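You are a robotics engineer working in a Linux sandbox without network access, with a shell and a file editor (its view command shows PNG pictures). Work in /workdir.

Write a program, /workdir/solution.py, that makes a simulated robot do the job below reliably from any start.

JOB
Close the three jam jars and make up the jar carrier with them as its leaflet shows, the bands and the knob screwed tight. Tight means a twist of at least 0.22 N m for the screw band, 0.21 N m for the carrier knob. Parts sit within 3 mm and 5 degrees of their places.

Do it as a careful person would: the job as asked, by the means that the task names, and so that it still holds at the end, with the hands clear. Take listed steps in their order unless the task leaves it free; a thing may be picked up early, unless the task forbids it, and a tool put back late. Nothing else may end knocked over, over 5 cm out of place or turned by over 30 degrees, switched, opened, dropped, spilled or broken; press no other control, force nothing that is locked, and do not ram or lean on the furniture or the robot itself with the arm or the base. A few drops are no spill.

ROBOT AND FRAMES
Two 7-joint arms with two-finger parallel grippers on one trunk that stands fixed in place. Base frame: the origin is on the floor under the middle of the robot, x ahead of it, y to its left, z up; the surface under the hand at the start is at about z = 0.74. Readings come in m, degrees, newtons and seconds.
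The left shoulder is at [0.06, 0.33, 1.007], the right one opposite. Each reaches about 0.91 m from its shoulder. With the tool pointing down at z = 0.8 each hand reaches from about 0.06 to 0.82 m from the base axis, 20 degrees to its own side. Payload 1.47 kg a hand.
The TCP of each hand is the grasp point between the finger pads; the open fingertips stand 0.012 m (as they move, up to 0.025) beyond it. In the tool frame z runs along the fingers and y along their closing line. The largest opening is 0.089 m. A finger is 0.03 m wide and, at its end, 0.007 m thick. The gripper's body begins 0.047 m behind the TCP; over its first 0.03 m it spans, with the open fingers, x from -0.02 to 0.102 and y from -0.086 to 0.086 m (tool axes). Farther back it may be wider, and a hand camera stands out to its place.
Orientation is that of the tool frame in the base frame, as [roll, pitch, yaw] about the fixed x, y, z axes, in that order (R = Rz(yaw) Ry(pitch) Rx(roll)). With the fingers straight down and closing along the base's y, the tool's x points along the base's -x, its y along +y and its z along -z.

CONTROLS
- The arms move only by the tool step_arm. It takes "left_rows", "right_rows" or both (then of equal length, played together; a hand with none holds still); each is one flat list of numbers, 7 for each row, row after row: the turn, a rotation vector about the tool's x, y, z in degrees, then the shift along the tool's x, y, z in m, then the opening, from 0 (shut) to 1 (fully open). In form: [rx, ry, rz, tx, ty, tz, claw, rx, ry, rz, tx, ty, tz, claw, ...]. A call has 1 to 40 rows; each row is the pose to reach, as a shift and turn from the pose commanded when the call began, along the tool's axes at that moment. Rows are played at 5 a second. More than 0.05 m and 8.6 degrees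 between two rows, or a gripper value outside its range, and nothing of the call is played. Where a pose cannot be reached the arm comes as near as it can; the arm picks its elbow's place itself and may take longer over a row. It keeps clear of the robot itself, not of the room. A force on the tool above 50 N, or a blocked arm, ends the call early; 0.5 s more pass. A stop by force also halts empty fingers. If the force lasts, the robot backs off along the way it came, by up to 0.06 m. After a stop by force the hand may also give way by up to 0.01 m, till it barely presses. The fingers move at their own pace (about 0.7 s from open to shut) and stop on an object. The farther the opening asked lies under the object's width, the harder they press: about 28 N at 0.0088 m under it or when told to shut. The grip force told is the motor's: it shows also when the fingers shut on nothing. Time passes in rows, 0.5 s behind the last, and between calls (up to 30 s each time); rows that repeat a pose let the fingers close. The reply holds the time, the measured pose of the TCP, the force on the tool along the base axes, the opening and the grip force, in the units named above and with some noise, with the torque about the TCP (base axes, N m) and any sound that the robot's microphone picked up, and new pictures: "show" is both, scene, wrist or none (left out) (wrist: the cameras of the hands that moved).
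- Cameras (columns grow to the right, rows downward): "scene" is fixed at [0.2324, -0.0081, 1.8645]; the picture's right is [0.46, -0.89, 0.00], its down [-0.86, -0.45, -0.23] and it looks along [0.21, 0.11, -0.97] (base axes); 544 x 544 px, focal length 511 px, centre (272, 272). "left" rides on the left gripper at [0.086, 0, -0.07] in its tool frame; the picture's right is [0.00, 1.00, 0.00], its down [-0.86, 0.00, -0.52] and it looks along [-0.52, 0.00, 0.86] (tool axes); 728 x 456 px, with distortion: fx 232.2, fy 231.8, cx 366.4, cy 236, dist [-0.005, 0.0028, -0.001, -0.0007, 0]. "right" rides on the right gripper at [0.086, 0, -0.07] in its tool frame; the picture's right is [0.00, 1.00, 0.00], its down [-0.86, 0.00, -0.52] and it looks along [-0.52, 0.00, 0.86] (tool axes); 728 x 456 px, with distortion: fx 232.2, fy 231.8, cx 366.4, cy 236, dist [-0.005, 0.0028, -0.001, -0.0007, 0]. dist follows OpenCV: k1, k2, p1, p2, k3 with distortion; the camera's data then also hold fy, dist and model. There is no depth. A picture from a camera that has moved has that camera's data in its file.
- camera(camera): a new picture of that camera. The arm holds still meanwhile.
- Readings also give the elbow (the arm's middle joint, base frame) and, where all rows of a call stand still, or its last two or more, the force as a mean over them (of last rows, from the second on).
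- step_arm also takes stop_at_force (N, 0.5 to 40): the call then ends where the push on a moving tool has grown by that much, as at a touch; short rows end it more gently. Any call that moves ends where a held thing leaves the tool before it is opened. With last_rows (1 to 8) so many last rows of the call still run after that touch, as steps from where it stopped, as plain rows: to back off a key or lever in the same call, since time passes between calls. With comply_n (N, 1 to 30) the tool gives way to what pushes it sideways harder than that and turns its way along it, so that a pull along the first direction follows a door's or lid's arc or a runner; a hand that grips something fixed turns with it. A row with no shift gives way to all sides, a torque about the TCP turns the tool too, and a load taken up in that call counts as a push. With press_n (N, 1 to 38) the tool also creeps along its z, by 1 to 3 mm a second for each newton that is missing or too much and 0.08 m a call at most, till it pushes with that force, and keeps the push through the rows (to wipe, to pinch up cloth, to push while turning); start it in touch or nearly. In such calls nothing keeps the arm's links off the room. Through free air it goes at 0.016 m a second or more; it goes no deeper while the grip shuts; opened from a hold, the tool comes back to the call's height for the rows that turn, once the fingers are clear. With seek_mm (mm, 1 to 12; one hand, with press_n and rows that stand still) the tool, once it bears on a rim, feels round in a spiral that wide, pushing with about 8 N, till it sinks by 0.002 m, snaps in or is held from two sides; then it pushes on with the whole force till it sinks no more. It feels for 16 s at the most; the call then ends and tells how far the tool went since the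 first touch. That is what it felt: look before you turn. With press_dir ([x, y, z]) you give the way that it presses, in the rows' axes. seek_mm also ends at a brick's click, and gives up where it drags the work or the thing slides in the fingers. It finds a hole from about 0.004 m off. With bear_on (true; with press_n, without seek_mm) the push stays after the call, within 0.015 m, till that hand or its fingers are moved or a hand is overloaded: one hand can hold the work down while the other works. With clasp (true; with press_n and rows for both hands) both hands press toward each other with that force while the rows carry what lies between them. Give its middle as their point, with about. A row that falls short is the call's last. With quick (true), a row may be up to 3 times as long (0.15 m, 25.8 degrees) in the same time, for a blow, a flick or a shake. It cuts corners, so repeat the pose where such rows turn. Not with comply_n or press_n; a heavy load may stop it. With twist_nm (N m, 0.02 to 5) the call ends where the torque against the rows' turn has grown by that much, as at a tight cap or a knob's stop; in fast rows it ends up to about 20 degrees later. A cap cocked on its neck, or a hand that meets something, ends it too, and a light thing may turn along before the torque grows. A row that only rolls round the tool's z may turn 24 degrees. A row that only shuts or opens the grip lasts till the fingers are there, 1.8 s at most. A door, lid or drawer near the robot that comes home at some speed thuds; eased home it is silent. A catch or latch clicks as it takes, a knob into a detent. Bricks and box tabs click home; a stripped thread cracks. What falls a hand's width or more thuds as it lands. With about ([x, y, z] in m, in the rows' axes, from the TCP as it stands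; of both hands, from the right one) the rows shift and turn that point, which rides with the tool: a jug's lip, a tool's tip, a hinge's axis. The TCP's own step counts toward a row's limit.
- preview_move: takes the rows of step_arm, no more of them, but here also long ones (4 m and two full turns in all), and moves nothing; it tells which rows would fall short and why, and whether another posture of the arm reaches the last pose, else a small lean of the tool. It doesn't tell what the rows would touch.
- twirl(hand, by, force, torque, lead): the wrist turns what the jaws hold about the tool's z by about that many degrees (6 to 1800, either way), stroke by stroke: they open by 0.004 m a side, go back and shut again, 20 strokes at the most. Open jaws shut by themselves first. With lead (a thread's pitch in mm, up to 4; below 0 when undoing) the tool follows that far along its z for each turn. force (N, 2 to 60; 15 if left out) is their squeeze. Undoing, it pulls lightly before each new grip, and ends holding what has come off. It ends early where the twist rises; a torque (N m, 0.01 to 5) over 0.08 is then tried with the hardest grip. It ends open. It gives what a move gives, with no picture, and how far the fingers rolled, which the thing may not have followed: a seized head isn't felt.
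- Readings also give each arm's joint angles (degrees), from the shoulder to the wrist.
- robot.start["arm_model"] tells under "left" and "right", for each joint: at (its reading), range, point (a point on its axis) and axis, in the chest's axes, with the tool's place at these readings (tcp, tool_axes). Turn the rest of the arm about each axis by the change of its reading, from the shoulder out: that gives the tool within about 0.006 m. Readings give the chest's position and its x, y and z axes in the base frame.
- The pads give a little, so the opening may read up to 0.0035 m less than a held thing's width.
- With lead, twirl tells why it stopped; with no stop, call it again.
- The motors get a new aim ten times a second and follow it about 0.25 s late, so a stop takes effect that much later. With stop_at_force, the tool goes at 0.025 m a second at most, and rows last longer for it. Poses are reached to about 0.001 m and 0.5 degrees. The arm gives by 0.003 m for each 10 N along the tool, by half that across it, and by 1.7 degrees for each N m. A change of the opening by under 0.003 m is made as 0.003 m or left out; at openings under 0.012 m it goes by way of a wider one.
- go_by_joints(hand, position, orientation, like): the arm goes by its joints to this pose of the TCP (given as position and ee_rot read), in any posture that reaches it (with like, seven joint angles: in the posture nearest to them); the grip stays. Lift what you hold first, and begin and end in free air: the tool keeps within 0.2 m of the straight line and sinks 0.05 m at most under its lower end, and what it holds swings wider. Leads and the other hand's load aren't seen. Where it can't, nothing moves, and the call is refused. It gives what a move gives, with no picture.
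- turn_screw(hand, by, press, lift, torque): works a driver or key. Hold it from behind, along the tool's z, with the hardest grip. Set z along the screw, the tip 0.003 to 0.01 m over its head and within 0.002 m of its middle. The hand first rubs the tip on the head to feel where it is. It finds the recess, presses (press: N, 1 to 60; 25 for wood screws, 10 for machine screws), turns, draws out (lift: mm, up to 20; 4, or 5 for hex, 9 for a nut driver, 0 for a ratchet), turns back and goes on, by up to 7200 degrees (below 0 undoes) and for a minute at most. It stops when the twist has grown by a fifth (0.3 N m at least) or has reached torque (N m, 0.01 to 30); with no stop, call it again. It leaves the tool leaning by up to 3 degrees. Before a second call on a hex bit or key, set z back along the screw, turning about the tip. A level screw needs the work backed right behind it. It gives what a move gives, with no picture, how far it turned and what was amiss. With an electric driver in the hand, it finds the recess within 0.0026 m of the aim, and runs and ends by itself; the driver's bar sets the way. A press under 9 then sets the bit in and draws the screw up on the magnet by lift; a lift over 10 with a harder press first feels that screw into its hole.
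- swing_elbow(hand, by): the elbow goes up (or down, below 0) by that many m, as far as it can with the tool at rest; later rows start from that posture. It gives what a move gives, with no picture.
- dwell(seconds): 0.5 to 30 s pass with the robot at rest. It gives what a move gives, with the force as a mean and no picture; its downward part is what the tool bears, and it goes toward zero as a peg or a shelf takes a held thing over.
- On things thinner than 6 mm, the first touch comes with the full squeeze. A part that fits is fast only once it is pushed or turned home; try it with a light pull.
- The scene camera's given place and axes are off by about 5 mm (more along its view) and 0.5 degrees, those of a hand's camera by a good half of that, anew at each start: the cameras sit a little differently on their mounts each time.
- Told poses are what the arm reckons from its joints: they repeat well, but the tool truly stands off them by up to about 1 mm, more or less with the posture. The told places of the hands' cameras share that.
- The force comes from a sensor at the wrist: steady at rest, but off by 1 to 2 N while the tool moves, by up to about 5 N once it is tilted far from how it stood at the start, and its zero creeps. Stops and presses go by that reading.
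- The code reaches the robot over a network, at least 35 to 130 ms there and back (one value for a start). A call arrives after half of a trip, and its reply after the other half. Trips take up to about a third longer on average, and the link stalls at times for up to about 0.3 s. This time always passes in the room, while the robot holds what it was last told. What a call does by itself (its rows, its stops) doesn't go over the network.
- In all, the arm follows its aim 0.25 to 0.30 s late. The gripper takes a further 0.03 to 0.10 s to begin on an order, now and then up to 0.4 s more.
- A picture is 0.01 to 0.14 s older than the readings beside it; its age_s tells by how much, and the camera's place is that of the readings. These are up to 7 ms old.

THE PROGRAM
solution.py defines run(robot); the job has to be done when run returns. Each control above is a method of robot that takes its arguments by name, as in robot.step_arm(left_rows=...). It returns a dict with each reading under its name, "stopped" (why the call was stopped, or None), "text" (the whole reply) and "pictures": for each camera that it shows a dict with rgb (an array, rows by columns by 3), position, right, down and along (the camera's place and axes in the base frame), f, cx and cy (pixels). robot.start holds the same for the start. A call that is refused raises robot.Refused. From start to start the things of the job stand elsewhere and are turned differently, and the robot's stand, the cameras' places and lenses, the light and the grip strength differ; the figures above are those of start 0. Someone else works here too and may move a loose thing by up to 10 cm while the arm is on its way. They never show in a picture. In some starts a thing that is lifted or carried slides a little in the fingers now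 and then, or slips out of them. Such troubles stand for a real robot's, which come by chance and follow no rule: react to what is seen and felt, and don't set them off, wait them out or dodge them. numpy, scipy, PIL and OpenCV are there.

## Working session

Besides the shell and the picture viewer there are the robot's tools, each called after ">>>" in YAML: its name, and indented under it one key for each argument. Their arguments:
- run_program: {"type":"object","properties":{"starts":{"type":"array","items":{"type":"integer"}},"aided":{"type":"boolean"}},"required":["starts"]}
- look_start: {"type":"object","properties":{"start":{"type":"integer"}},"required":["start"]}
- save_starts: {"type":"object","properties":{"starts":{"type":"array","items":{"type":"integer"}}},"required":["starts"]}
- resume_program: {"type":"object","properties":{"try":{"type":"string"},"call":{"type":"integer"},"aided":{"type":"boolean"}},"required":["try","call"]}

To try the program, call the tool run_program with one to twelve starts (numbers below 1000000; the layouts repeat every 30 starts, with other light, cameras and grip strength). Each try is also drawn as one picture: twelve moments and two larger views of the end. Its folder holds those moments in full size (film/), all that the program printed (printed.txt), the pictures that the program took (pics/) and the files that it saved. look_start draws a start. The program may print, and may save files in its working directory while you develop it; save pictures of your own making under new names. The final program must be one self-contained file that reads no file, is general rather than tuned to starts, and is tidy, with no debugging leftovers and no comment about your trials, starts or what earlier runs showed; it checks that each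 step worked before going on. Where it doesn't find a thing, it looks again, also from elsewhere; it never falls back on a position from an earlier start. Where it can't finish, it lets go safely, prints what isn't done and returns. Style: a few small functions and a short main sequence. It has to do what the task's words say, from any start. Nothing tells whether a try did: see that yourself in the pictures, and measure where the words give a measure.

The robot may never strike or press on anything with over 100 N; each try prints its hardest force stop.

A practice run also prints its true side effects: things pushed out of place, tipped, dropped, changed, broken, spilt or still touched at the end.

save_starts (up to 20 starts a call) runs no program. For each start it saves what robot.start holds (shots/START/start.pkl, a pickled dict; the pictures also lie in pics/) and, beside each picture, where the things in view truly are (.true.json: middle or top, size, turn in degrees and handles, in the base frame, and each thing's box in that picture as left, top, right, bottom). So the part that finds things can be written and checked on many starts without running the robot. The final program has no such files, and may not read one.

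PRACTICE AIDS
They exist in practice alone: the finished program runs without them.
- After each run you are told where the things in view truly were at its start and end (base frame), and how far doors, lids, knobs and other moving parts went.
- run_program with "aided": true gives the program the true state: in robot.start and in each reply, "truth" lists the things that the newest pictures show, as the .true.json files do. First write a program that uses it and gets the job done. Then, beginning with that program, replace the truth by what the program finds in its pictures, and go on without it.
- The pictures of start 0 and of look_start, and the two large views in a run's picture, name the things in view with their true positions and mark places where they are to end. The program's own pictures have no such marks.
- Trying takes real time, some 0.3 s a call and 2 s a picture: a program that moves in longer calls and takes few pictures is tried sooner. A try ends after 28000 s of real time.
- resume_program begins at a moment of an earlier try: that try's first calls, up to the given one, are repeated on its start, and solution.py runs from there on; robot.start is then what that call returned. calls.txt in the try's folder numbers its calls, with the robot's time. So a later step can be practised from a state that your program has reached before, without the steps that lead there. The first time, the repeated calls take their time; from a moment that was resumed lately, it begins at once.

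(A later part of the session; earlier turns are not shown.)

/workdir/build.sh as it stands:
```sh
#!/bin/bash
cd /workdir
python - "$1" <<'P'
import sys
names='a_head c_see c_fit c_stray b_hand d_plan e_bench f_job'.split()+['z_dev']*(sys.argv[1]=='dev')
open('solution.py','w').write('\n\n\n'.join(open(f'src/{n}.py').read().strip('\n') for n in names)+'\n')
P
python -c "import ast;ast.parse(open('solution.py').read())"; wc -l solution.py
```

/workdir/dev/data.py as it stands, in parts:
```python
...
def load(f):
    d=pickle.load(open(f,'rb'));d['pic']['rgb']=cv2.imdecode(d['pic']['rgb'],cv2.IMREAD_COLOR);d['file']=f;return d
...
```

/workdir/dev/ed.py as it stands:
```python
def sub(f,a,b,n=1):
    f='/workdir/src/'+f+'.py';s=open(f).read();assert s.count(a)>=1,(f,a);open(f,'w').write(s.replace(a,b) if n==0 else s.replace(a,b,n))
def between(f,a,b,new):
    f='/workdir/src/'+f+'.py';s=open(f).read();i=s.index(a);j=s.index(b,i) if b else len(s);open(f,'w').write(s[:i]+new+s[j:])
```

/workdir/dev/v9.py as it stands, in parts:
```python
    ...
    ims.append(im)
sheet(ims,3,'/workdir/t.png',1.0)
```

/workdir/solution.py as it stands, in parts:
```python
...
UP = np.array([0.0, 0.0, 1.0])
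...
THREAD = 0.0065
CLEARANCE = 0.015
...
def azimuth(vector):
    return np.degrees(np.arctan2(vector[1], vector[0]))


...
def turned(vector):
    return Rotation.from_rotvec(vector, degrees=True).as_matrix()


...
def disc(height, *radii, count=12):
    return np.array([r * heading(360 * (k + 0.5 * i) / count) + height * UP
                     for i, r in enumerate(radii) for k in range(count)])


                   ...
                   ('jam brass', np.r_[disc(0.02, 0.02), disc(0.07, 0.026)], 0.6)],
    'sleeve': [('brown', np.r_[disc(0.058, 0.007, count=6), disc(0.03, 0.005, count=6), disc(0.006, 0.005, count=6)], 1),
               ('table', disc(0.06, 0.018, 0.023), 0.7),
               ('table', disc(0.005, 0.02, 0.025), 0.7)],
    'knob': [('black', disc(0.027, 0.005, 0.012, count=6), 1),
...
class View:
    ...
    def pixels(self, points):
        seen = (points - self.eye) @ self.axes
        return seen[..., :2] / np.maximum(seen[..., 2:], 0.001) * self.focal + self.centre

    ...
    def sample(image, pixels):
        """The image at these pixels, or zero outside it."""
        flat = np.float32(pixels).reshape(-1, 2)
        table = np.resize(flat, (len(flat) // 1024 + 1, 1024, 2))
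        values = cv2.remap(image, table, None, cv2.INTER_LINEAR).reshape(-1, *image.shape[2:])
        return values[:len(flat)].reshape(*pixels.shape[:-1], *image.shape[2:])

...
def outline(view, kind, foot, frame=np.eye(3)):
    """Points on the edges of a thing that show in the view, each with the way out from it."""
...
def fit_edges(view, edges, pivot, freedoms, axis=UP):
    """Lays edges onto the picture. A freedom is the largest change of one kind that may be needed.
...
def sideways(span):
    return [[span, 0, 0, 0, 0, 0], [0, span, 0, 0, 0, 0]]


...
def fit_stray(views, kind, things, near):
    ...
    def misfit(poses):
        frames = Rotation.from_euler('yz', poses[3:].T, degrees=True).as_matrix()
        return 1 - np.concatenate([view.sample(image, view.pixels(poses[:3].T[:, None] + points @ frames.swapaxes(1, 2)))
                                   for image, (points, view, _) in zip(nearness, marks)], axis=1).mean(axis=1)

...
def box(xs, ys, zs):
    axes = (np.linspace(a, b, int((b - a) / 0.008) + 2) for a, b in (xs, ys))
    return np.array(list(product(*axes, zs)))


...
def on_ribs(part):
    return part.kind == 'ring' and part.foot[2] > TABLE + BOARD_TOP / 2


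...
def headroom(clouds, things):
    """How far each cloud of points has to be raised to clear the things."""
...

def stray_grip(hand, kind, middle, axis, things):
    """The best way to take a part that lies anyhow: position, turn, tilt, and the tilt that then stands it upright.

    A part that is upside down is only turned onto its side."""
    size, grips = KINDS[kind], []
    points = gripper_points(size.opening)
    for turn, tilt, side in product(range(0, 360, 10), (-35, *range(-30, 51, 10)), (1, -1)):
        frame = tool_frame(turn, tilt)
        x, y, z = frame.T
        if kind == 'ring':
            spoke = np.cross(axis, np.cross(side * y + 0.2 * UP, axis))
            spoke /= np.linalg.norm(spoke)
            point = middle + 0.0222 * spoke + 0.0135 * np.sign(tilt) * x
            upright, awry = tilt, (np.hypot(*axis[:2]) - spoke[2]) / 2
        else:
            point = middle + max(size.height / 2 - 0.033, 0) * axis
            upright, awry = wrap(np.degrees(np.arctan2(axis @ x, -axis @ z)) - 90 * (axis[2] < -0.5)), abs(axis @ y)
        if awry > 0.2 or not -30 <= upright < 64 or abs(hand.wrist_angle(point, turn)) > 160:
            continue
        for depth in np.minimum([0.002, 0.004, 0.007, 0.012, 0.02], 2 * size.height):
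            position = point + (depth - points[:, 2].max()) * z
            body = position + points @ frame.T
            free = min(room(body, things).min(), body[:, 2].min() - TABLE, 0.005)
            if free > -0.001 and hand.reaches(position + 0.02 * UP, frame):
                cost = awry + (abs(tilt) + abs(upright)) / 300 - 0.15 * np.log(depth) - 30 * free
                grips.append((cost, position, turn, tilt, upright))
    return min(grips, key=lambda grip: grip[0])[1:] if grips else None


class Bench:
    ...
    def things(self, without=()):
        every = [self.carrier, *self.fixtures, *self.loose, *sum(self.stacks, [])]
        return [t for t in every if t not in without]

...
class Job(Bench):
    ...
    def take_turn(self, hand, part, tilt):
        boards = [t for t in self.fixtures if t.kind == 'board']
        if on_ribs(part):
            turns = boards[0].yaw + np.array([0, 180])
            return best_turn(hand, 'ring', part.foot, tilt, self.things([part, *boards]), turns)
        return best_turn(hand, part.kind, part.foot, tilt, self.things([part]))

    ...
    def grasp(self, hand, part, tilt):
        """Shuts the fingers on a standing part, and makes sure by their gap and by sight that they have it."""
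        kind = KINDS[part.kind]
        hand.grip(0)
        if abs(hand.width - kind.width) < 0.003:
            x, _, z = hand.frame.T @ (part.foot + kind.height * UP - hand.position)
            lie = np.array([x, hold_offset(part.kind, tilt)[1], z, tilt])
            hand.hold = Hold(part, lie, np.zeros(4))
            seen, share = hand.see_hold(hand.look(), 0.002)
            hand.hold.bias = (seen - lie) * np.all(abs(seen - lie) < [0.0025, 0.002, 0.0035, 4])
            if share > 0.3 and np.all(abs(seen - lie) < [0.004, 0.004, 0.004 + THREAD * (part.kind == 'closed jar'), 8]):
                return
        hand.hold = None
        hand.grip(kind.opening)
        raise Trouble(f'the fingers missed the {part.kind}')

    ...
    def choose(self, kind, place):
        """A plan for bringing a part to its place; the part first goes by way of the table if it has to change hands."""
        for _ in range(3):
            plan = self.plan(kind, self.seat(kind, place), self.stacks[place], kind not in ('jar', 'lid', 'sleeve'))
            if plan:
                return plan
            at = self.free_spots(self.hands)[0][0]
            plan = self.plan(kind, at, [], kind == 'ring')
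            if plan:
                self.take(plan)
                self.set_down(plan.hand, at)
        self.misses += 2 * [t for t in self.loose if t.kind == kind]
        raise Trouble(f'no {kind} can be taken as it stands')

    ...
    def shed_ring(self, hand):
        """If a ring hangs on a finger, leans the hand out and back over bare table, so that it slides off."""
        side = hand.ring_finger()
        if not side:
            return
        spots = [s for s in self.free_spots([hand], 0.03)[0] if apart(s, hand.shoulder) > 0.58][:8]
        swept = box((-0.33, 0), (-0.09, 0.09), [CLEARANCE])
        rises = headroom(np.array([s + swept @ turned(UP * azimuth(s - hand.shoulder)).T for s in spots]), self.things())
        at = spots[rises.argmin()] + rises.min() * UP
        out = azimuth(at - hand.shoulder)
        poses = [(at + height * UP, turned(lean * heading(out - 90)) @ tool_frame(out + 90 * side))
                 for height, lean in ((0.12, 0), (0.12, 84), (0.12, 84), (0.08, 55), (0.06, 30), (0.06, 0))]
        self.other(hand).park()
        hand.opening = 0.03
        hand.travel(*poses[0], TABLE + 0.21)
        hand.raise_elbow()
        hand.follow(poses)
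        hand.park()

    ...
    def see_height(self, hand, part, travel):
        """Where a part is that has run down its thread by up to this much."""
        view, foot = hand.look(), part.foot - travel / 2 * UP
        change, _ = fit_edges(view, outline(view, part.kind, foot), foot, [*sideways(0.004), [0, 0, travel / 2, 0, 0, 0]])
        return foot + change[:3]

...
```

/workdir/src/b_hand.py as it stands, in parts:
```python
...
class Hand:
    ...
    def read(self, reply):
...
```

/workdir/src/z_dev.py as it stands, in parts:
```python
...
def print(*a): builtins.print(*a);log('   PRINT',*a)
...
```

```bash
cd /workdir && PYTHONPATH=dev python - <<'E'
from ed import *
sub('c_see',"""    'sleeve': [('brown', np.r_[disc(0.058, 0.007, count=6), disc(0.03, 0.005, count=6), disc(0.006, 0.005, count=6)], 1),
""","""    'sleeve': [('brown', np.r_[disc(0.058, 0.007, count=6), disc(0.03, 0.005, count=6),
                               disc(0.006, 0.005, count=6)], 1),
""")
sub('c_stray',"""        frames = Rotation.from_euler('yz', poses[3:].T, degrees=True).as_matrix()
        return 1 - np.concatenate([view.sample(image, view.pixels(poses[:3].T[:, None] + points @ frames.swapaxes(1, 2)))
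""","""        axes = Rotation.from_euler('yz', poses[3:].T, degrees=True).as_matrix().swapaxes(1, 2)
        return 1 - np.concatenate([view.sample(image, view.pixels(poses[:3].T[:, None] + points @ axes))
""")
sub('f_job',"""            if share > 0.3 and np.all(abs(seen - lie) < [0.004, 0.004, 0.004 + THREAD * (part.kind == 'closed jar'), 8]):
""","""            limits = [0.004, 0.004, 0.004 + THREAD * (part.kind == 'closed jar'), 8]
            if share > 0.3 and np.all(abs(seen - lie) < limits):
""")
sub('f_job','''"""A plan for bringing a part to its place; the part first goes by way of the table if it has to change hands."""''','''"""A plan for bringing a part to its place; a part that has to change hands first goes by way of the table."""''')
sub('f_job',"""        swept = box((-0.33, 0), (-0.09, 0.09), [CLEARANCE])
        rises = headroom(np.array([s + swept @ turned(UP * azimuth(s - hand.shoulder)).T for s in spots]), self.things())
""","""        underside = box((-0.33, 0), (-0.09, 0.09), [CLEARANCE])
        swept = np.array([s + underside @ turned(UP * azimuth(s - hand.shoulder)).T for s in spots])
        rises = headroom(swept, self.things())
""")
sub('f_job',"""        change, _ = fit_edges(view, outline(view, part.kind, foot), foot, [*sideways(0.004), [0, 0, travel / 2, 0, 0, 0]])
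""","""        freedoms = [*sideways(0.004), [0, 0, travel / 2, 0, 0, 0]]
        change, _ = fit_edges(view, outline(view, part.kind, foot), foot, freedoms)
""")
sub('f_job',"""        if on_ribs(part):
            turns""","""        if on_ribs(part) and boards:
            turns""")
sub('d_plan',"\n\n\n\ndef stray_grip","\n\n\ndef stray_grip")
E
./build.sh; awk 'length>120' solution.py; cp solution.py old/final_candidate.py; md5sum solution.py
```

```text
1411 solution.py
0b4bb514bbfd31290a34120e5c79faca  solution.py
```

>>> run_program:
  starts: [20,21,22,23,24,25,26,27,28,29]

```text
start 20: the program ran to its end; ended at 1470 s after 628 calls; force stops 0; side effects: none; picture: runs/053_start20/film.png
truly, at the start (base frame, m): jar carrier middle [0.636, -0.05, 0.813], turned 105.0 degrees; glass-top jar middle [0.56, 0.16, 0.782], turned -154.0 degrees; sealing ring middle [0.418, -0.25, 0.756], turned -94.0 degrees; glass disc lid middle [0.57, -0.254, 0.746], turned 12.0 degrees; glass-top jar middle [0.427, -0.071, 0.782], turned 154.0 degrees; sealing ring middle [0.412, -0.331, 0.756], turned -94.0 degrees; glass disc lid middle [0.725, -0.345, 0.746], turned 139.0 degrees; glass-top jar middle [0.656, 0.312, 0.782], turned 55.0 degrees; sealing ring middle [0.406, -0.413, 0.756], turned -94.0 degrees; glass disc lid middle [0.55, -0.481, 0.746], turned 37.0 degrees; wooden sleeve middle [0.617, -0.492, 0.77], turned 156.0 degrees; screw band middle [0.533, 0.332, 0.753], turned -143.0 degrees; screw band middle [0.702, 0.161, 0.753], turned 77.0 degrees; screw band middle [0.392, 0.131, 0.753], turned -23.0 degrees; carrier knob middle [0.64, -0.224, 0.755], turned -176.0 degrees; ribbed drying board middle [0.412, -0.331, 0.747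], turned -94.0 degrees
truly, at the end (base frame, m): jar carrier middle [0.636, -0.05, 0.813], turned 105.0 degrees; glass-top jar middle [0.696, -0.033, 0.79], turned -111.0 degrees; glass disc lid middle [0.592, -0.006, 0.832], turned 151.0 degrees; glass-top jar middle [0.622, -0.11, 0.79], turned 77.0 degrees; glass disc lid middle [0.695, -0.033, 0.832], turned -128.0 degrees; glass-top jar middle [0.592, -0.006, 0.79], turned -127.0 degrees; glass disc lid middle [0.621, -0.109, 0.832], turned -169.0 degrees; wooden sleeve middle [0.636, -0.05, 0.845], turned -155.0 degrees; screw band middle [0.696, -0.033, 0.827], turned 51.0 degrees; screw band middle [0.592, -0.006, 0.827], turned 49.0 degrees; screw band middle [0.622, -0.11, 0.827], turned 103.0 degrees; carrier knob middle [0.636, -0.05, 0.89], turned 163.0 degrees; ribbed drying board middle [0.412, -0.331, 0.747], turned -95.0 degrees
Looking again: the band is no longer where it stood
The carrier is made up; the bands and the knob are tight.

start 21: the program ran to its end; ended at 1410 s after 624 calls; force stops 0; side effects: none; picture: runs/053_start21/film.png
truly, at the start (base frame, m): jar carrier middle [0.547, 0.17, 0.813], turned -90.0 degrees; glass-top jar middle [0.479, 0.38, 0.782], turned 28.0 degrees; sealing ring middle [0.51, -0.066, 0.756], turned -95.0 degrees; glass disc lid middle [0.396, 0.116, 0.746], turned -69.0 degrees; glass-top jar middle [0.594, 0.585, 0.782], turned -157.0 degrees; sealing ring middle [0.503, -0.148, 0.756], turned -95.0 degrees; glass disc lid middle [0.62, -0.094, 0.746], turned -179.0 degrees; glass-top jar middle [0.362, 0.366, 0.782], turned 104.0 degrees; sealing ring middle [0.497, -0.23, 0.756], turned -95.0 degrees; glass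 disc lid middle [0.722, 0.026, 0.746], turned 112.0 degrees; wooden sleeve middle [0.374, -0.082, 0.77], turned 56.0 degrees; screw band middle [0.703, 0.246, 0.753], turned -179.0 degrees; screw band middle [0.598, 0.379, 0.753], turned -3.0 degrees; screw band middle [0.41, 0.538, 0.753], turned 156.0 degrees; carrier knob middle [0.694, -0.153, 0.755], turned 104.0 degrees; ribbed drying board middle [0.503, -0.148, 0.747], turned -95.0 degrees
truly, at the end (base frame, m): jar carrier middle [0.547, 0.17, 0.813], turned -90.0 degrees; glass-top jar middle [0.485, 0.169, 0.79], turned -83.0 degrees; glass disc lid middle [0.578, 0.224, 0.832], turned 130.0 degrees; glass-top jar middle [0.578, 0.224, 0.79], turned -69.0 degrees; glass disc lid middle [0.485, 0.168, 0.832], turned 160.0 degrees; glass-top jar middle [0.579, 0.116, 0.79], turned 95.0 degrees; glass disc lid middle [0.579, 0.116, 0.832], turned 159.0 degrees; wooden sleeve middle [0.547, 0.169, 0.845], turned 86.0 degrees; screw band middle [0.578, 0.224, 0.827], turned 85.0 degrees; screw band middle [0.485, 0.169, 0.827], turned 85.0 degrees; screw band middle [0.579, 0.116, 0.827], turned -20.0 degrees; carrier knob middle [0.547, 0.17, 0.89], turned 142.0 degrees
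The carrier is made up; the bands and the knob are tight.

start 22: the program ran to its end; ended at 1468 s after 642 calls; force stops 0; side effects: none; picture: runs/053_start22/film.png
truly, at the start (base frame, m): jar carrier middle [0.557, 0.052, 0.813], turned 79.0 degrees; glass-top jar middle [0.459, 0.272, 0.782], turned -134.0 degrees; sealing ring middle [0.489, -0.131, 0.756], turned -82.0 degrees; glass disc lid middle [0.39, -0.215, 0.746], turned -6.0 degrees; glass-top jar middle [0.566, 0.263, 0.782], turned 147.0 degrees; sealing ring middle [0.5, -0.212, 0.756], turned -82.0 degrees; glass disc lid middle [0.776, -0.239, 0.746], turned -112.0 degrees; glass-top jar middle [0.388, 0.051, 0.782], turned -153.0 degrees; sealing ring middle [0.511, -0.294, 0.756], turned -82.0 degrees; glass disc lid middle [0.621, -0.148, 0.746], turned -24.0 degrees; wooden sleeve middle [0.758, 0.079, 0.77], turned -161.0 degrees; screw band middle [0.727, -0.046, 0.753], turned -116.0 degrees; screw band middle [0.536, 0.392, 0.753], turned -118.0 degrees; screw band middle [0.466, 0.498, 0.753], turned -171.0 degrees; carrier knob middle [0.66, -0.403, 0.755], turned 32.0 degrees; ribbed drying board middle [0.5, -0.212, 0.747], turned -82.0 degrees
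truly, at the end (base frame, m): jar carrier middle [0.557, 0.052, 0.813], turned 79.0 degrees; glass-top jar middle [0.618, 0.04, 0.79], turned -73.0 degrees; glass disc lid middle [0.537, 0.11, 0.832], turned 119.0 degrees; glass-top jar middle [0.537, 0.111, 0.79], turned -17.0 degrees; glass disc lid middle [0.518, 0.005, 0.832], turned -23.0 degrees; glass-top jar middle [0.517, 0.005, 0.79], turned 176.0 degrees; glass disc lid middle [0.619, 0.04, 0.832], turned 47.0 degrees; wooden sleeve middle [0.556, 0.052, 0.845], turned 149.0 degrees; screw band middle [0.537, 0.111, 0.827], turned -130.0 degrees; screw band middle [0.618, 0.04, 0.827], turned 78.0 degrees; screw band middle [0.517, 0.005, 0.827], turned -47.0 degrees; carrier knob middle [0.557, 0.052, 0.89], turned 74.0 degrees
Looking again: the lid is no longer where it stood
The carrier is made up; the bands and the knob are tight.

start 23: the program ran to its end; ended at 1393 s after 641 calls; force stops 0; side effects: none; picture: runs/053_start23/film.png
truly, at the start (base frame, m): jar carrier middle [0.574, 0.034, 0.813], turned 98.0 degrees; glass-top jar middle [0.553, 0.219, 0.782], turned -134.0 degrees; sealing ring middle [0.495, -0.146, 0.756], turned -94.0 degrees; glass disc lid middle [0.58, -0.217, 0.746], turned -169.0 degrees; glass-top jar middle [0.454, 0.399, 0.782], turned -155.0 degrees; sealing ring middle [0.49, -0.228, 0.756], turned -94.0 degrees; glass disc lid middle [0.397, -0.177, 0.746], turned -123.0 degrees; glass-top jar middle [0.581, 0.36, 0.782], turned -77.0 degrees; sealing ring middle [0.484, -0.31, 0.756], turned -94.0 degrees; glass disc lid middle [0.357, -0.358, 0.746], turned -2.0 degrees; wooden sleeve middle [0.654, -0.115, 0.77], turned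 18.0 degrees; screw band middle [0.42, 0.277, 0.753], turned -129.0 degrees; screw band middle [0.732, 0.244, 0.753], turned -117.0 degrees; screw band middle [0.727, 0.412, 0.753], turned 95.0 degrees; carrier knob middle [0.732, -0.01, 0.755], turned 81.0 degrees; ribbed drying board middle [0.49, -0.228, 0.747], turned -94.0 degrees
truly, at the end (base frame, m): jar carrier middle [0.574, 0.034, 0.813], turned 98.0 degrees; glass-top jar middle [0.637, 0.043, 0.79], turned -52.0 degrees; glass disc lid middle [0.552, -0.023, 0.832], turned 170.0 degrees; glass-top jar middle [0.552, -0.023, 0.79], turned 143.0 degrees; glass disc lid middle [0.537, 0.083, 0.832], turned 9.0 degrees; glass-top jar middle [0.537, 0.083, 0.79], turned 115.0 degrees; glass disc lid middle [0.638, 0.043, 0.832], turned 100.0 degrees; wooden sleeve middle [0.575, 0.033, 0.845], turned 38.0 degrees; screw band middle [0.552, -0.023, 0.827], turned 46.0 degrees; screw band middle [0.537, 0.083, 0.827], turned -102.0 degrees; screw band middle [0.637, 0.043, 0.827], turned -69.0 degrees; carrier knob middle [0.574, 0.034, 0.89], turned 70.0 degrees
Looking again: something is in the way of the right hand
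The carrier is made up; the bands and the knob are tight.

start 24: the program ran to its end; ended at 1328 s after 592 calls; force stops 0; side effects: none; picture: runs/053_start24/film.png
truly, at the start (base frame, m): jar carrier middle [0.55, 0.04, 0.813], turned -90.0 degrees; glass-top jar middle [0.617, 0.196, 0.782], turned -73.0 degrees; sealing ring middle [0.467, -0.135, 0.756], turned -111.0 degrees; glass disc lid middle [0.552, -0.184, 0.746], turned -2.0 degrees; glass-top jar middle [0.478, 0.366, 0.782], turned 174.0 degrees; sealing ring middle [0.437, -0.212, 0.756], turned -111.0 degrees; glass disc lid middle [0.572, -0.264, 0.746], turned -96.0 degrees; glass-top jar middle [0.644, 0.313, 0.782], turned 3.0 degrees; sealing ring middle [0.408, -0.289, 0.756], turned -111.0 degrees; glass disc lid middle [0.724, -0.148, 0.746], turned 134.0 degrees; wooden sleeve middle [0.739, -0.017, 0.77], turned 58.0 degrees; screw band middle [0.375, 0.07, 0.753], turned -123.0 degrees; screw band middle [0.594, 0.492, 0.753], turned 62.0 degrees; screw band middle [0.509, 0.243, 0.753], turned 11.0 degrees; carrier knob middle [0.637, -0.111, 0.755], turned -143.0 degrees; ribbed drying board middle [0.437, -0.212, 0.747], turned -111.0 degrees
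truly, at the end (base frame, m): jar carrier middle [0.55, 0.04, 0.813], turned -90.0 degrees; glass-top jar middle [0.582, 0.095, 0.79], turned 59.0 degrees; glass disc lid middle [0.488, 0.04, 0.832], turned 98.0 degrees; glass-top jar middle [0.582, -0.014, 0.79], turned 166.0 degrees; glass disc lid middle [0.581, 0.096, 0.832], turned 45.0 degrees; glass-top jar middle [0.488, 0.04, 0.79], turned -137.0 degrees; glass disc lid middle [0.582, -0.013, 0.832], turned -143.0 degrees; wooden sleeve middle [0.55, 0.039, 0.845], turned 37.0 degrees; screw band middle [0.582, -0.014, 0.827], turned 145.0 degrees; screw band middle [0.582, 0.095, 0.827], turned -63.0 degrees; screw band middle [0.488, 0.04, 0.827], turned -157.0 degrees; carrier knob middle [0.55, 0.04, 0.89], turned -83.0 degrees
The carrier is made up; the bands and the knob are tight.

start 25: the program ran to its end; ended at 1404 s after 625 calls; force stops 0; side effects: none; picture: runs/053_start25/film.png
truly, at the start (base frame, m): jar carrier middle [0.572, -0.01, 0.813], turned -91.0 degrees; glass-top jar middle [0.432, 0.187, 0.782], turned -93.0 degrees; sealing ring middle [0.537, -0.226, 0.756], turned -85.0 degrees; glass disc lid middle [0.44, -0.183, 0.746], turned -29.0 degrees; glass-top jar middle [0.678, 0.423, 0.782], turned 139.0 degrees; sealing ring middle [0.544, -0.307, 0.756], turned -85.0 degrees; glass disc lid middle [0.642, -0.278, 0.746], turned -175.0 degrees; glass-top jar middle [0.549, 0.423, 0.782], turned 159.0 degrees; sealing ring middle [0.552, -0.389, 0.756], turned -85.0 degrees; glass disc lid middle [0.805, -0.274, 0.746], turned 110.0 degrees; wooden sleeve middle [0.787, -0.122, 0.77], turned 15.0 degrees; screw band middle [0.834, 0.305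, 0.753], turned -172.0 degrees; screw band middle [0.55, 0.202, 0.753], turned 3.0 degrees; screw band middle [0.717, 0.137, 0.753], turned 2.0 degrees; carrier knob middle [0.461, -0.365, 0.755], turned -111.0 degrees; ribbed drying board middle [0.544, -0.307, 0.747], turned -85.0 degrees
truly, at the end (base frame, m): jar carrier middle [0.572, -0.01, 0.813], turned -91.0 degrees; glass-top jar middle [0.603, -0.065, 0.79], turned -71.0 degrees; glass disc lid middle [0.604, 0.043, 0.832], turned 47.0 degrees; glass-top jar middle [0.605, 0.043, 0.79], turned -106.0 degrees; glass disc lid middle [0.511, -0.009, 0.832], turned 18.0 degrees; glass-top jar middle [0.511, -0.009, 0.79], turned 37.0 degrees; glass disc lid middle [0.603, -0.065, 0.832], turned 142.0 degrees; wooden sleeve middle [0.572, -0.011, 0.845], turned -1.0 degrees; screw band middle [0.605, 0.043, 0.827], turned 87.0 degrees; screw band middle [0.603, -0.065, 0.827], turned -151.0 degrees; screw band middle [0.511, -0.009, 0.827], turned 120.0 degrees; carrier knob middle [0.572, -0.01, 0.89], turned -80.0 degrees
The carrier is made up; the bands and the knob are tight.

start 26: the program ran to its end; ended at 1590 s after 711 calls; force stops 0; side effects: none; picture: runs/053_start26/film.png
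truly, at the start (base frame, m): jar carrier middle [0.545, -0.018, 0.813], turned -88.0 degrees; glass-top jar middle [0.54, 0.271, 0.782], turned -25.0 degrees; sealing ring middle [0.412, -0.218, 0.756], turned -81.0 degrees; glass disc lid middle [0.726, 0.017, 0.746], turned 176.0 degrees; glass-top jar middle [0.576, 0.164, 0.782], turned 102.0 degrees; sealing ring middle [0.425, -0.299, 0.756], turned -81.0 degrees; glass disc lid middle [0.368, -0.104, 0.746], turned -56.0 degrees; glass-top jar middle [0.501, 0.435, 0.782], turned -94.0 degrees; sealing ring middle [0.439, -0.38, 0.756], turned -81.0 degrees; glass disc lid middle [0.704, -0.295, 0.746], turned -9.0 degrees; wooden sleeve middle [0.628, -0.353, 0.77], turned -123.0 degrees; screw band middle [0.428, 0.177, 0.753], turned 84.0 degrees; screw band middle [0.708, 0.137, 0.753], turned -105.0 degrees; screw band middle [0.752, 0.24, 0.753], turned -66.0 degrees; carrier knob middle [0.603, -0.183, 0.755], turned -2.0 degrees; ribbed drying board middle [0.425, -0.299, 0.747], turned -81.0 degrees
truly, at the end (base frame, m): jar carrier middle [0.545, -0.018, 0.813], turned -88.0 degrees; glass-top jar middle [0.484, -0.02, 0.79], turned -102.0 degrees; glass disc lid middle [0.579, -0.071, 0.832], turned -3.0 degrees; glass-top jar middle [0.574, 0.037, 0.79], turned -118.0 degrees; glass disc lid middle [0.575, 0.037, 0.832], turned -46.0 degrees; glass-top jar middle [0.578, -0.072, 0.79], turned 62.0 degrees; glass disc lid middle [0.484, -0.019, 0.832], turned -155.0 degrees; wooden sleeve middle [0.545, -0.018, 0.845], turned -93.0 degrees; screw band middle [0.578, -0.072, 0.827], turned 119.0 degrees; screw band middle [0.574, 0.037, 0.827], turned -149.0 degrees; screw band middle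 [0.484, -0.02, 0.827], turned 37.0 degrees; carrier knob middle [0.545, -0.018, 0.89], turned -30.0 degrees; ribbed drying board middle [0.425, -0.299, 0.747], turned -81.0 degrees
Looking again: the jar lies askew in the fingers
Looking again: the jar lies askew in the fingers
Looking again: the lid slipped out of the fingers
The carrier is made up; the bands and the knob are tight.

start 27: the program ran to its end; ended at 1461 s after 648 calls; force stops 0; side effects: none; picture: runs/053_start27/film.png
truly, at the start (base frame, m): jar carrier middle [0.474, -0.015, 0.813], turned -91.0 degrees; glass-top jar middle [0.555, 0.398, 0.782], turned 19.0 degrees; sealing ring middle [0.378, -0.196, 0.756], turned -85.0 degrees; glass disc lid middle [0.536, -0.277, 0.746], turned -148.0 degrees; glass-top jar middle [0.679, 0.138, 0.782], turned 32.0 degrees; sealing ring middle [0.385, -0.278, 0.756], turned -85.0 degrees; glass disc lid middle [0.691, -0.32, 0.746], turned 73.0 degrees; glass-top jar middle [0.343, 0.296, 0.782], turned 149.0 degrees; sealing ring middle [0.392, -0.36, 0.756], turned -85.0 degrees; glass disc lid middle [0.502, -0.387, 0.746], turned 6.0 degrees; wooden sleeve middle [0.618, -0.294, 0.77], turned -18.0 degrees; screw band middle [0.473, 0.307, 0.753], turned 11.0 degrees; screw band middle [0.44, 0.448, 0.753], turned -119.0 degrees; screw band middle [0.415, 0.192, 0.753], turned 14.0 degrees; carrier knob middle [0.628, -0.099, 0.755], turned -112.0 degrees; ribbed drying board middle [0.385, -0.278, 0.747], turned -85.0 degrees
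truly, at the end (base frame, m): jar carrier middle [0.474, -0.015, 0.813], turned -91.0 degrees; glass-top jar middle [0.413, -0.014, 0.79], turned -101.0 degrees; glass disc lid middle [0.413, -0.013, 0.832], turned 27.0 degrees; glass-top jar middle [0.507, 0.039, 0.79], turned 175.0 degrees; glass disc lid middle [0.505, -0.07, 0.832], turned 116.0 degrees; glass-top jar middle [0.504, -0.071, 0.79], turned 163.0 degrees; glass disc lid middle [0.506, 0.038, 0.832], turned 118.0 degrees; wooden sleeve middle [0.474, -0.015, 0.845], turned 22.0 degrees; screw band middle [0.507, 0.039, 0.827], turned -93.0 degrees; screw band middle [0.413, -0.014, 0.827], turned -47.0 degrees; screw band middle [0.504, -0.071, 0.827], turned -129.0 degrees; carrier knob middle [0.474, -0.015, 0.89], turned -101.0 degrees; ribbed drying board middle [0.384, -0.278, 0.747], turned -85.0 degrees
Looking again: the ring does not sit in its place
The carrier is made up; the bands and the knob are tight.

start 28: the program ran to its end; ended at 1371 s after 605 calls; force stops 0; side effects: none; picture: runs/053_start28/film.png
truly, at the start (base frame, m): jar carrier middle [0.449, 0.054, 0.813], turned 1.0 degrees; glass-top jar middle [0.726, 0.268, 0.782], turned 132.0 degrees; sealing ring middle [0.556, -0.177, 0.756], turned -80.0 degrees; glass disc lid middle [0.449, -0.233, 0.746], turned -167.0 degrees; glass-top jar middle [0.61, 0.257, 0.782], turned -143.0 degrees; sealing ring middle [0.57, -0.258, 0.756], turned -80.0 degrees; glass disc lid middle [0.719, -0.3, 0.746], turned -162.0 degrees; glass-top jar middle [0.653, 0.047, 0.782], turned 177.0 degrees; sealing ring middle [0.585, -0.339, 0.756], turned -80.0 degrees; glass disc lid middle [0.701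, -0.192, 0.746], turned -77.0 degrees; wooden sleeve middle [0.715, -0.034, 0.77], turned -34.0 degrees; screw band middle [0.622, 0.152, 0.753], turned 110.0 degrees; screw band middle [0.756, 0.37, 0.753], turned 108.0 degrees; screw band middle [0.551, 0.431, 0.753], turned -120.0 degrees; carrier knob middle [0.528, -0.452, 0.755], turned -35.0 degrees; ribbed drying board middle [0.57, -0.258, 0.747], turned -80.0 degrees
truly, at the end (base frame, m): jar carrier middle [0.449, 0.054, 0.813], turned 1.0 degrees; glass-top jar middle [0.503, 0.085, 0.79], turned -126.0 degrees; glass disc lid middle [0.395, 0.083, 0.832], turned -3.0 degrees; glass-top jar middle [0.45, -0.008, 0.79], turned -158.0 degrees; glass disc lid middle [0.449, -0.007, 0.832], turned -149.0 degrees; glass-top jar middle [0.395, 0.084, 0.79], turned -3.0 degrees; glass disc lid middle [0.503, 0.085, 0.832], turned 19.0 degrees; wooden sleeve middle [0.448, 0.055, 0.845], turned -35.0 degrees; screw band middle [0.395, 0.084, 0.827], turned -166.0 degrees; screw band middle [0.503, 0.085, 0.827], turned -26.0 degrees; screw band middle [0.45, -0.008, 0.827], turned 61.0 degrees; carrier knob middle [0.449, 0.054, 0.89], turned 16.0 degrees
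The carrier is made up; the bands and the knob are tight.

start 29: the program ran to its end; ended at 1361 s after 598 calls; force stops 0; side effects: none; picture: runs/053_start29/film.png
truly, at the start (base frame, m): jar carrier middle [0.5, 0.051, 0.813], turned -88.0 degrees; glass-top jar middle [0.63, 0.236, 0.782], turned 177.0 degrees; sealing ring middle [0.43, -0.138, 0.756], turned -90.0 degrees; glass disc lid middle [0.55, -0.173, 0.746], turned -99.0 degrees; glass-top jar middle [0.526, 0.295, 0.782], turned 161.0 degrees; sealing ring middle [0.43, -0.22, 0.756], turned -90.0 degrees; glass disc lid middle [0.427, -0.402, 0.746], turned -164.0 degrees; glass-top jar middle [0.344, 0.303, 0.782], turned -101.0 degrees; sealing ring middle [0.43, -0.302, 0.756], turned -90.0 degrees; glass disc lid middle [0.564, -0.286, 0.746], turned -105.0 degrees; wooden sleeve middle [0.689, 0.012, 0.77], turned -78.0 degrees; screw band middle [0.407, 0.391, 0.753], turned 117.0 degrees; screw band middle [0.749, 0.453, 0.753], turned 129.0 degrees; screw band middle [0.38, 0.208, 0.753], turned 105.0 degrees; carrier knob middle [0.679, -0.139, 0.755], turned 150.0 degrees; ribbed drying board middle [0.43, -0.22, 0.747], turned -90.0 degrees
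truly, at the end (base frame, m): jar carrier middle [0.5, 0.051, 0.813], turned -88.0 degrees; glass-top jar middle [0.53, 0.106, 0.79], turned -50.0 degrees; glass disc lid middle [0.44, 0.049, 0.832], turned 83.0 degrees; glass-top jar middle [0.439, 0.049, 0.79], turned 49.0 degrees; glass disc lid middle [0.534, -0.002, 0.832], turned -41.0 degrees; glass-top jar middle [0.535, -0.002, 0.79], turned -97.0 degrees; glass disc lid middle [0.53, 0.106, 0.832], turned -13.0 degrees; wooden sleeve middle [0.501, 0.051, 0.845], turned -77.0 degrees; screw band middle [0.439, 0.049, 0.827], turned -149.0 degrees; screw band middle [0.53, 0.106, 0.827], turned 20.0 degrees; screw band middle [0.535, -0.002, 0.827], turned -28.0 degrees; carrier knob middle [0.5, 0.051, 0.89], turned 152.0 degrees
The carrier is made up; the bands and the knob are tight.
```

```bash
cd /workdir && ls runs/053_start23 | head; ls runs/053_start23/pics | wc -l; ls runs/053_start23/pics | head -4; f=$(ls runs/053_start23/pics/*.json | sed -n 30p); head -c 700 $f; echo; sed -n 100,103p runs/053_start23/calls.txt; awk '{ $1="";$2="";$3=""; print}' runs/053_start23/calls.txt | sort | uniq -c | sort -rn | cut -c1-200 | head
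```

```text
calls.txt
film
film.png
pics
printed.txt
solution.py
288
000_left.json
000_left.png
000_right.json
000_right.png
{"position": [0.7205, 0.0587, 0.9094], "right": [0.1727, -0.985, -0.0026], "down": [-0.8423, -0.149, 0.5181], "along": [-0.5106, -0.0873, -0.8554], "f": 232.2, "cx": 366.4, "cy": 236.0, "fy": 231.8, "dist": [-0.005, 0.0028, -0.001, -0.0007, 0], "model": "radial", "age_s": 0.018}
100 219.9 s step_arm
101 219.9 s camera
102 221.6 s step_arm
103 222.8 s step_arm
    478    step_arm
    141    camera
     22    go_by_joints
```

```bash
cd /workdir && cat > dev/fin.py <<'E'
import glob,json,sys,numpy as np,cv2,os
def pics(s):
    o=[]
    for f in sorted(glob.glob(f'/workdir/runs/053_start{s}/pics/*.json')):
        j=json.load(open(f));r,d,a=(np.array(j[k]) for k in('right','down','along'))
        x=-0.86*d-0.52*a;z=-0.52*d+0.86*a
        o.append((f[:-5]+'.png',np.array(j['position'])-0.086*x+0.07*z,j))
    return o
if __name__=='__main__':
    for s in sys.argv[1:]:
        P=pics(s);sc=[i for i,p in enumerate(P) if 'scene' in p[0]][2:]
        for i in sc:
            print(s,' | '.join(f"{os.path.basename(p[0])[:5]} {p[1].round(3).tolist()}" for p in P[i-9:i-6]+P[i:i+2]))
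E
python dev/fin.py 23 26 27
```

```text
23 145_r [0.556, 0.082, 0.911] | 149_r [0.502, -0.311, 0.859] | 153_r [0.503, -0.312, 0.798] | 176_s [0.332, 0.285, 1.74] | 179_r [0.502, -0.312, 0.858]
26 051_l [0.5, 0.437, 0.863] | 055_l [0.501, 0.437, 0.798] | 059_l [0.658, 0.079, 0.838] | 083_s [0.189, 0.371, 2.012] | 087_r [0.576, -0.07, 0.93]
26 095_l [0.479, 0.381, 0.862] | 099_l [0.479, 0.381, 0.798] | 102_l [0.673, 0.055, 0.838] | 126_s [0.189, 0.371, 2.012] | 130_r [0.575, -0.07, 0.93]
26 291_r [0.367, -0.103, 0.852] | 293_r [0.367, -0.105, 0.792] | 296_r [0.367, -0.105, 0.764] | 316_s [0.189, 0.371, 2.012] | 319_l [0.577, 0.037, 0.929]
27 179_r [0.401, -0.029, 0.911] | 180_l [0.28, 0.581, 1.049] | 181_r [0.401, -0.029, 0.911] | 199_s [0.273, 0.126, 1.721] | 201_l [0.501, 0.301, 1.078]
27 195_r [0.639, -0.359, 1.08] | 197_r [0.498, -0.06, 1.08] | 199_s [0.273, 0.126, 1.721] | 215_s [0.273, 0.126, 1.721] | 219_r [0.41, -0.014, 0.93]
```

```bash
cd /workdir && sed -n 152,162p runs/053_start23/calls.txt | tr '\n' ';'; cat > dev/fin2.py <<'E'
from fin import *
def crop(s,n,h=200,cx=366,cy=236):
    f=glob.glob(f'/workdir/runs/053_start{s}/pics/{n}*.png')[0];im=cv2.imread(f)[max(cy-h,0):cy+h,cx-h:cx+h]
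    im=cv2.resize(im,(330,330),interpolation=cv2.INTER_CUBIC);cv2.putText(im,f'{s} {n}',(4,16),0,0.5,(0,255,255),1);return im
a=[crop(23,'149'),crop(23,'153'),crop(23,'179'),crop(26,'059')]
b=[crop(26,'102'),crop(27,'179',110),crop(27,'181',110),crop(27,'219',110)]
cv2.imwrite('/workdir/t.png',np.vstack([np.hstack(a),np.hstack(b)]))
E
cd dev && python fin2.py
```

```text
152 316.8 s camera;153 318.5 s step_arm;154 319.7 s step_arm;155 321.3 s step_arm;156 322.6 s step_arm;157 323.8 s step_arm;158 325.0 s step_arm;159 326.4 s step_arm;160 327.6 s step_arm;161 329.0 s step_arm;162 329.0 s camera;
```

View /workdir/t.png

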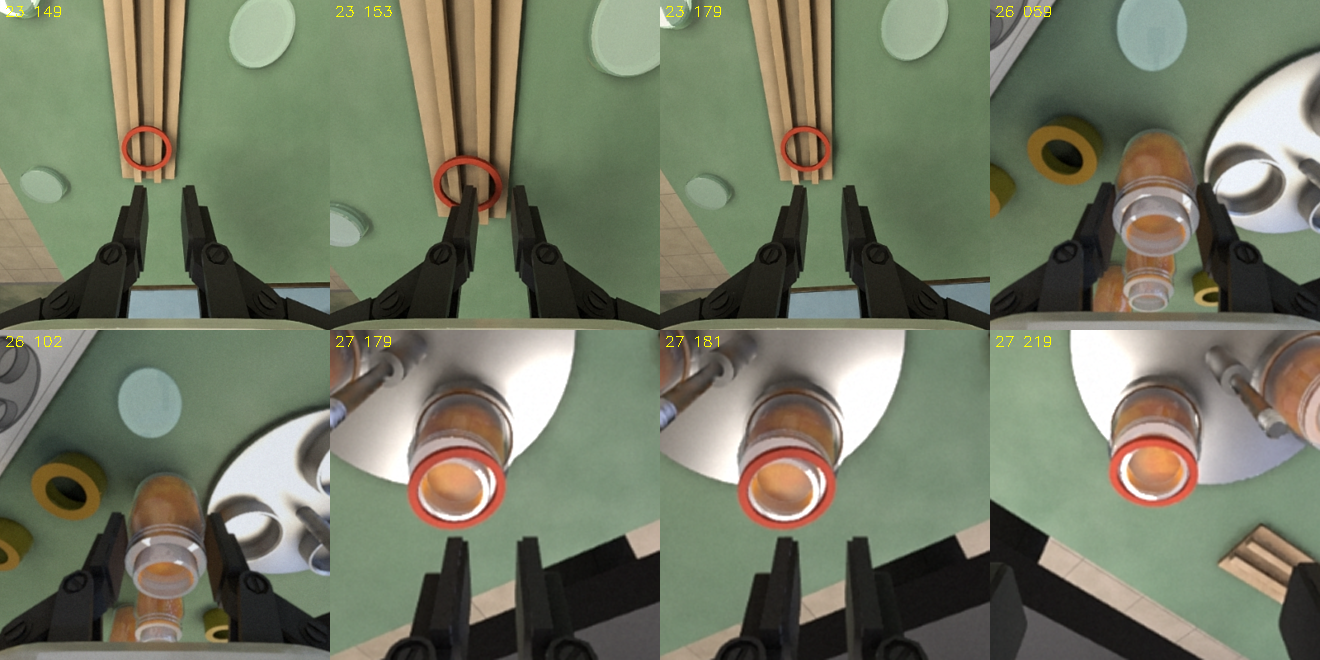

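```bash
cd /workdir && python - <<'E'
import sys;sys.path.insert(0,'dev')
from fin import *
def cams(s): return [int(l.split()[0]) for l in open(f'runs/053_start{s}/calls.txt') if 'camera' in l]
C=cams(23);print([(a,b) for a,b,c in zip(C,C[1:],C[2:]) if c==b+1])
L=open('runs/053_start23/calls.txt').read().split('\n')
print(';'.join(L[170:196]))
CAR={20:(.636,-.05),21:(.547,.17),22:(.557,.052),23:(.574,.034),24:(.55,.04),25:(.572,-.01),26:(.545,-.018),27:(.474,-.015),28:(.449,.054),29:(.5,.051)}
ims=[]
for s,c in CAR.items():
    P=[p for p in pics(s) if 'scene' not in p[0]]
    d=lambda p:np.hypot(*(p[1][:2]-c))
    k=next(i for i,p in enumerate(P) if abs(p[1][2]-0.837)<0.002 and d(p)<0.07 and i>len(P)*0.4)
    q=[p for p in P[:k] if 0.11<d(p)<0.2 and 0.84<p[1][2]<0.93][-1]
    j=q[2];v=np.array([*c,0.81])-j['position'];z=v@j['along'];u=(j['cx']+j['f']*(v@j['right'])/z,j['cy']+j['f']*(v@j['down'])/z)
    im=cv2.getRectSubPix(cv2.imread(q[0]),(300,300),(float(np.clip(u[0],150,578)),float(np.clip(u[1],150,306))))
    cv2.putText(im,f'{s} {os.path.basename(q[0])[:5]}',(4,16),0,0.5,(0,255,255),1);ims.append(im)
cv2.imwrite('t.png',np.vstack([np.hstack(ims[:5]),np.hstack(ims[5:])]))
C=cams(27);print(C[55:90])
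E
```

```text
[(31, 33)]
171 353.7 s step_arm;172 353.8 s camera;173 355.0 s step_arm;174 359.2 s step_arm;175 363.9 s step_arm;176 363.9 s camera;177 367.3 s step_arm;178 367.4 s camera;179 369.2 s step_arm;180 370.4 s step_arm;181 371.8 s step_arm;182 373.1 s step_arm;183 374.5 s step_arm;184 375.6 s step_arm;185 377.2 s step_arm;186 378.4 s step_arm;187 379.5 s step_arm;188 380.8 s step_arm;189 382.2 s step_arm;190 382.2 s camera;191 387.0 s step_arm;192 387.0 s camera;193 395.6 s step_arm;194 395.6 s camera;195 397.1 s step_arm;196 400.0 s step_armTraceback (most recent call last):
  File "<stdin>", line 12, in <module>
StopIteration
```

View /workdir/t.png

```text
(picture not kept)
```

```bash
cd /workdir && rm t.png && python - <<'E'
import sys;sys.path.insert(0,'dev')
from fin import *
def cams(s): return [int(l.split()[0]) for l in open(f'runs/053_start{s}/calls.txt') if 'camera' in l]
def own(s): return [p for p in pics(s) if '/000_' not in p[0]]
m=dict(zip([os.path.basename(p[0])[:3] for p in own(23)],cams(23)));print(len(own(23)),len(cams(23)),m['153'])
L=open('runs/053_start23/calls.txt').read().split('\n');print(';'.join(L[m['153']-1:m['153']+10]))
CAR={20:(.636,-.05),21:(.547,.17),22:(.557,.052),23:(.574,.034),24:(.55,.04),25:(.572,-.01),26:(.545,-.018),27:(.474,-.015),28:(.449,.054),29:(.5,.051)}
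ims=[]
for s,c in CAR.items():
    P=own(s);d=lambda p:np.hypot(*(p[1][:2]-c))
    ks=[i for i,p in enumerate(P) if abs(p[1][2]-0.775)<0.0012 and i>len(P)*0.35]
    q=P[ks[0]-3];print(s,q[1].round(3),'call',cams(s)[ks[0]-3])
    if d(q)>0.1: q=[p for p in P[:ks[0]] if d(p)<0.1 and p[1][2]<0.93][-1]
    j=q[2];v=np.array([*c,0.81])-j['position'];z=v@j['along'];u=(j['cx']+j['f']*(v@j['right'])/z,j['cy']+j['f']*(v@j['down'])/z)
    im=cv2.getRectSubPix(cv2.imread(q[0]),(290,290),(float(np.clip(u[0],145,583)),float(np.clip(u[1],145,311))))
    cv2.putText(im,f'{s} {os.path.basename(q[0])[:5]}',(4,16),0,0.5,(0,255,255),1);ims.append(im)
cv2.imwrite('t.png',np.vstack([np.hstack(ims[:5]),np.hstack(ims[5:])]))
E
```

```text
141 141 126
126 269.7 s camera;127 271.4 s step_arm;128 272.6 s step_arm;129 274.0 s step_arm;130 274.8 s step_arm;131 277.0 s step_arm;132 278.5 s go_by_joints;133 280.5 s step_arm;134 280.6 s camera;135 283.0 s step_arm;136 283.0 s camera
20 [ 0.623 -0.107  0.914] call 229
21 [0.476 0.152 0.91 ] call 142
22 [0.517 0.006 0.913] call 252
23 [0.332 0.285 1.74 ] call 147
24 [ 0.581 -0.012  0.914] call 226
25 [ 0.603 -0.065  0.913] call 230
26 [0.574 0.038 0.905] call 165
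27 [ 0.41  -0.014  0.93 ] call 185
28 [0.514 0.071 0.911] call 148
29 [0.427 0.034 0.909] call 147
```

View /workdir/t.png

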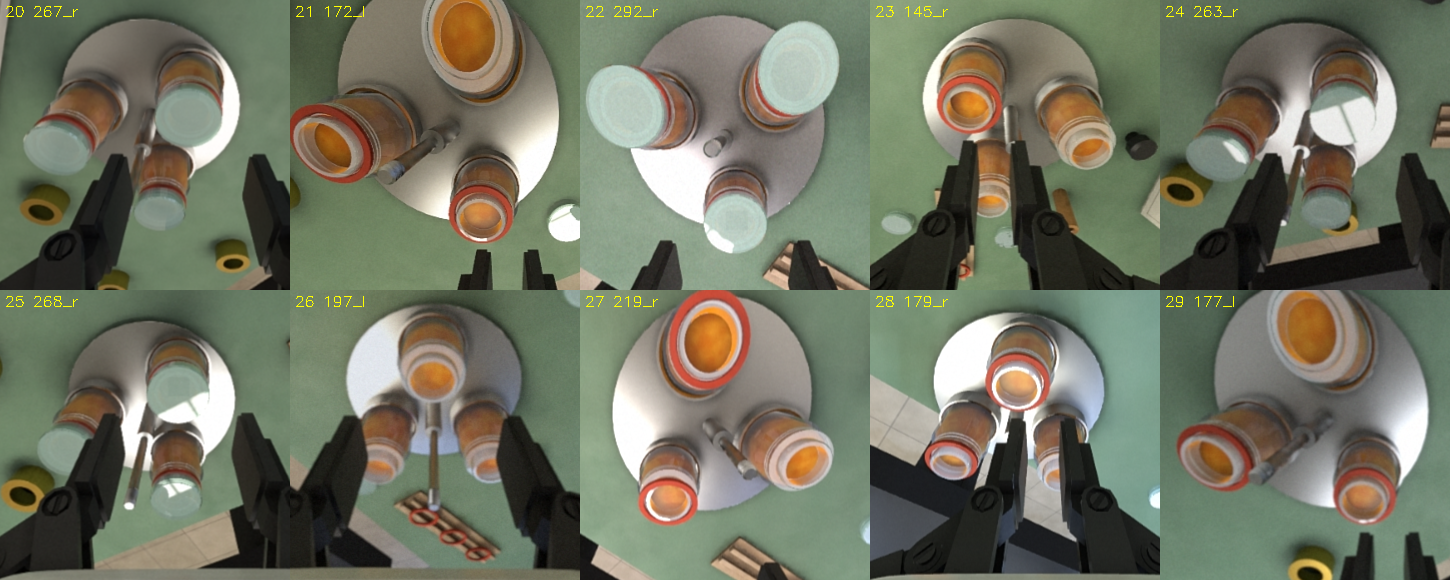

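```bash
cd /workdir && rm t.png && python - <<'E'
import sys;sys.path.insert(0,'dev')
from fin import *
def cams(s): return [int(l.split()[0]) for l in open(f'runs/053_start{s}/calls.txt') if 'camera' in l]
def own(s): return [p for p in pics(s) if '/000_' not in p[0]]
CAR={20:(.636,-.05),21:(.547,.17),22:(.557,.052),23:(.574,.034),24:(.55,.04),25:(.572,-.01),26:(.545,-.018),27:(.474,-.015),28:(.449,.054),29:(.5,.051)}
ims=[]
for s,c in CAR.items():
    P=own(s);d=lambda p:np.hypot(*(p[1][:2]-c))
    ks=[i for i,p in enumerate(P) if p[1][2]<0.772]
    q=[p for p in P[:ks[0]] if d(p)<0.1 and p[1][2]<0.935][-1]
    if s==27: print('after last lid: call',cams(s)[ks[-1]+3],P[ks[-1]+3][1].round(3))
    j=q[2];v=np.array([*c,0.81])-j['position'];z=v@j['along'];u=(j['cx']+j['f']*(v@j['right'])/z,j['cy']+j['f']*(v@j['down'])/z)
    im=cv2.getRectSubPix(cv2.imread(q[0]),(290,290),(float(np.clip(u[0],145,583)),float(np.clip(u[1],145,311))))
    cv2.putText(im,f'{s} {os.path.basename(q[0])[:5]}',(4,16),0,0.5,(0,255,255),1);ims.append(im)
cv2.imwrite('t.png',np.vstack([np.hstack(ims[:5]),np.hstack(ims[5:])]))
E
cat > solution.py <<'E'
def run(robot):
    s = robot.start
    print(s['right_position'], s['right_contact_force'], s['right_width'], s['stopped'])
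    for camera in ('left', 'right', 'scene'):
        for t in robot.camera(camera=camera)['truth']:
            if t['name'] in ('sealing ring', 'glass-top jar') and t['centre'][2] > 0.785:
                print(camera, t['name'], t['centre'], t['tilt'])
E
```

```text
after last lid: call 273 [ 0.503 -0.069  0.913]
```

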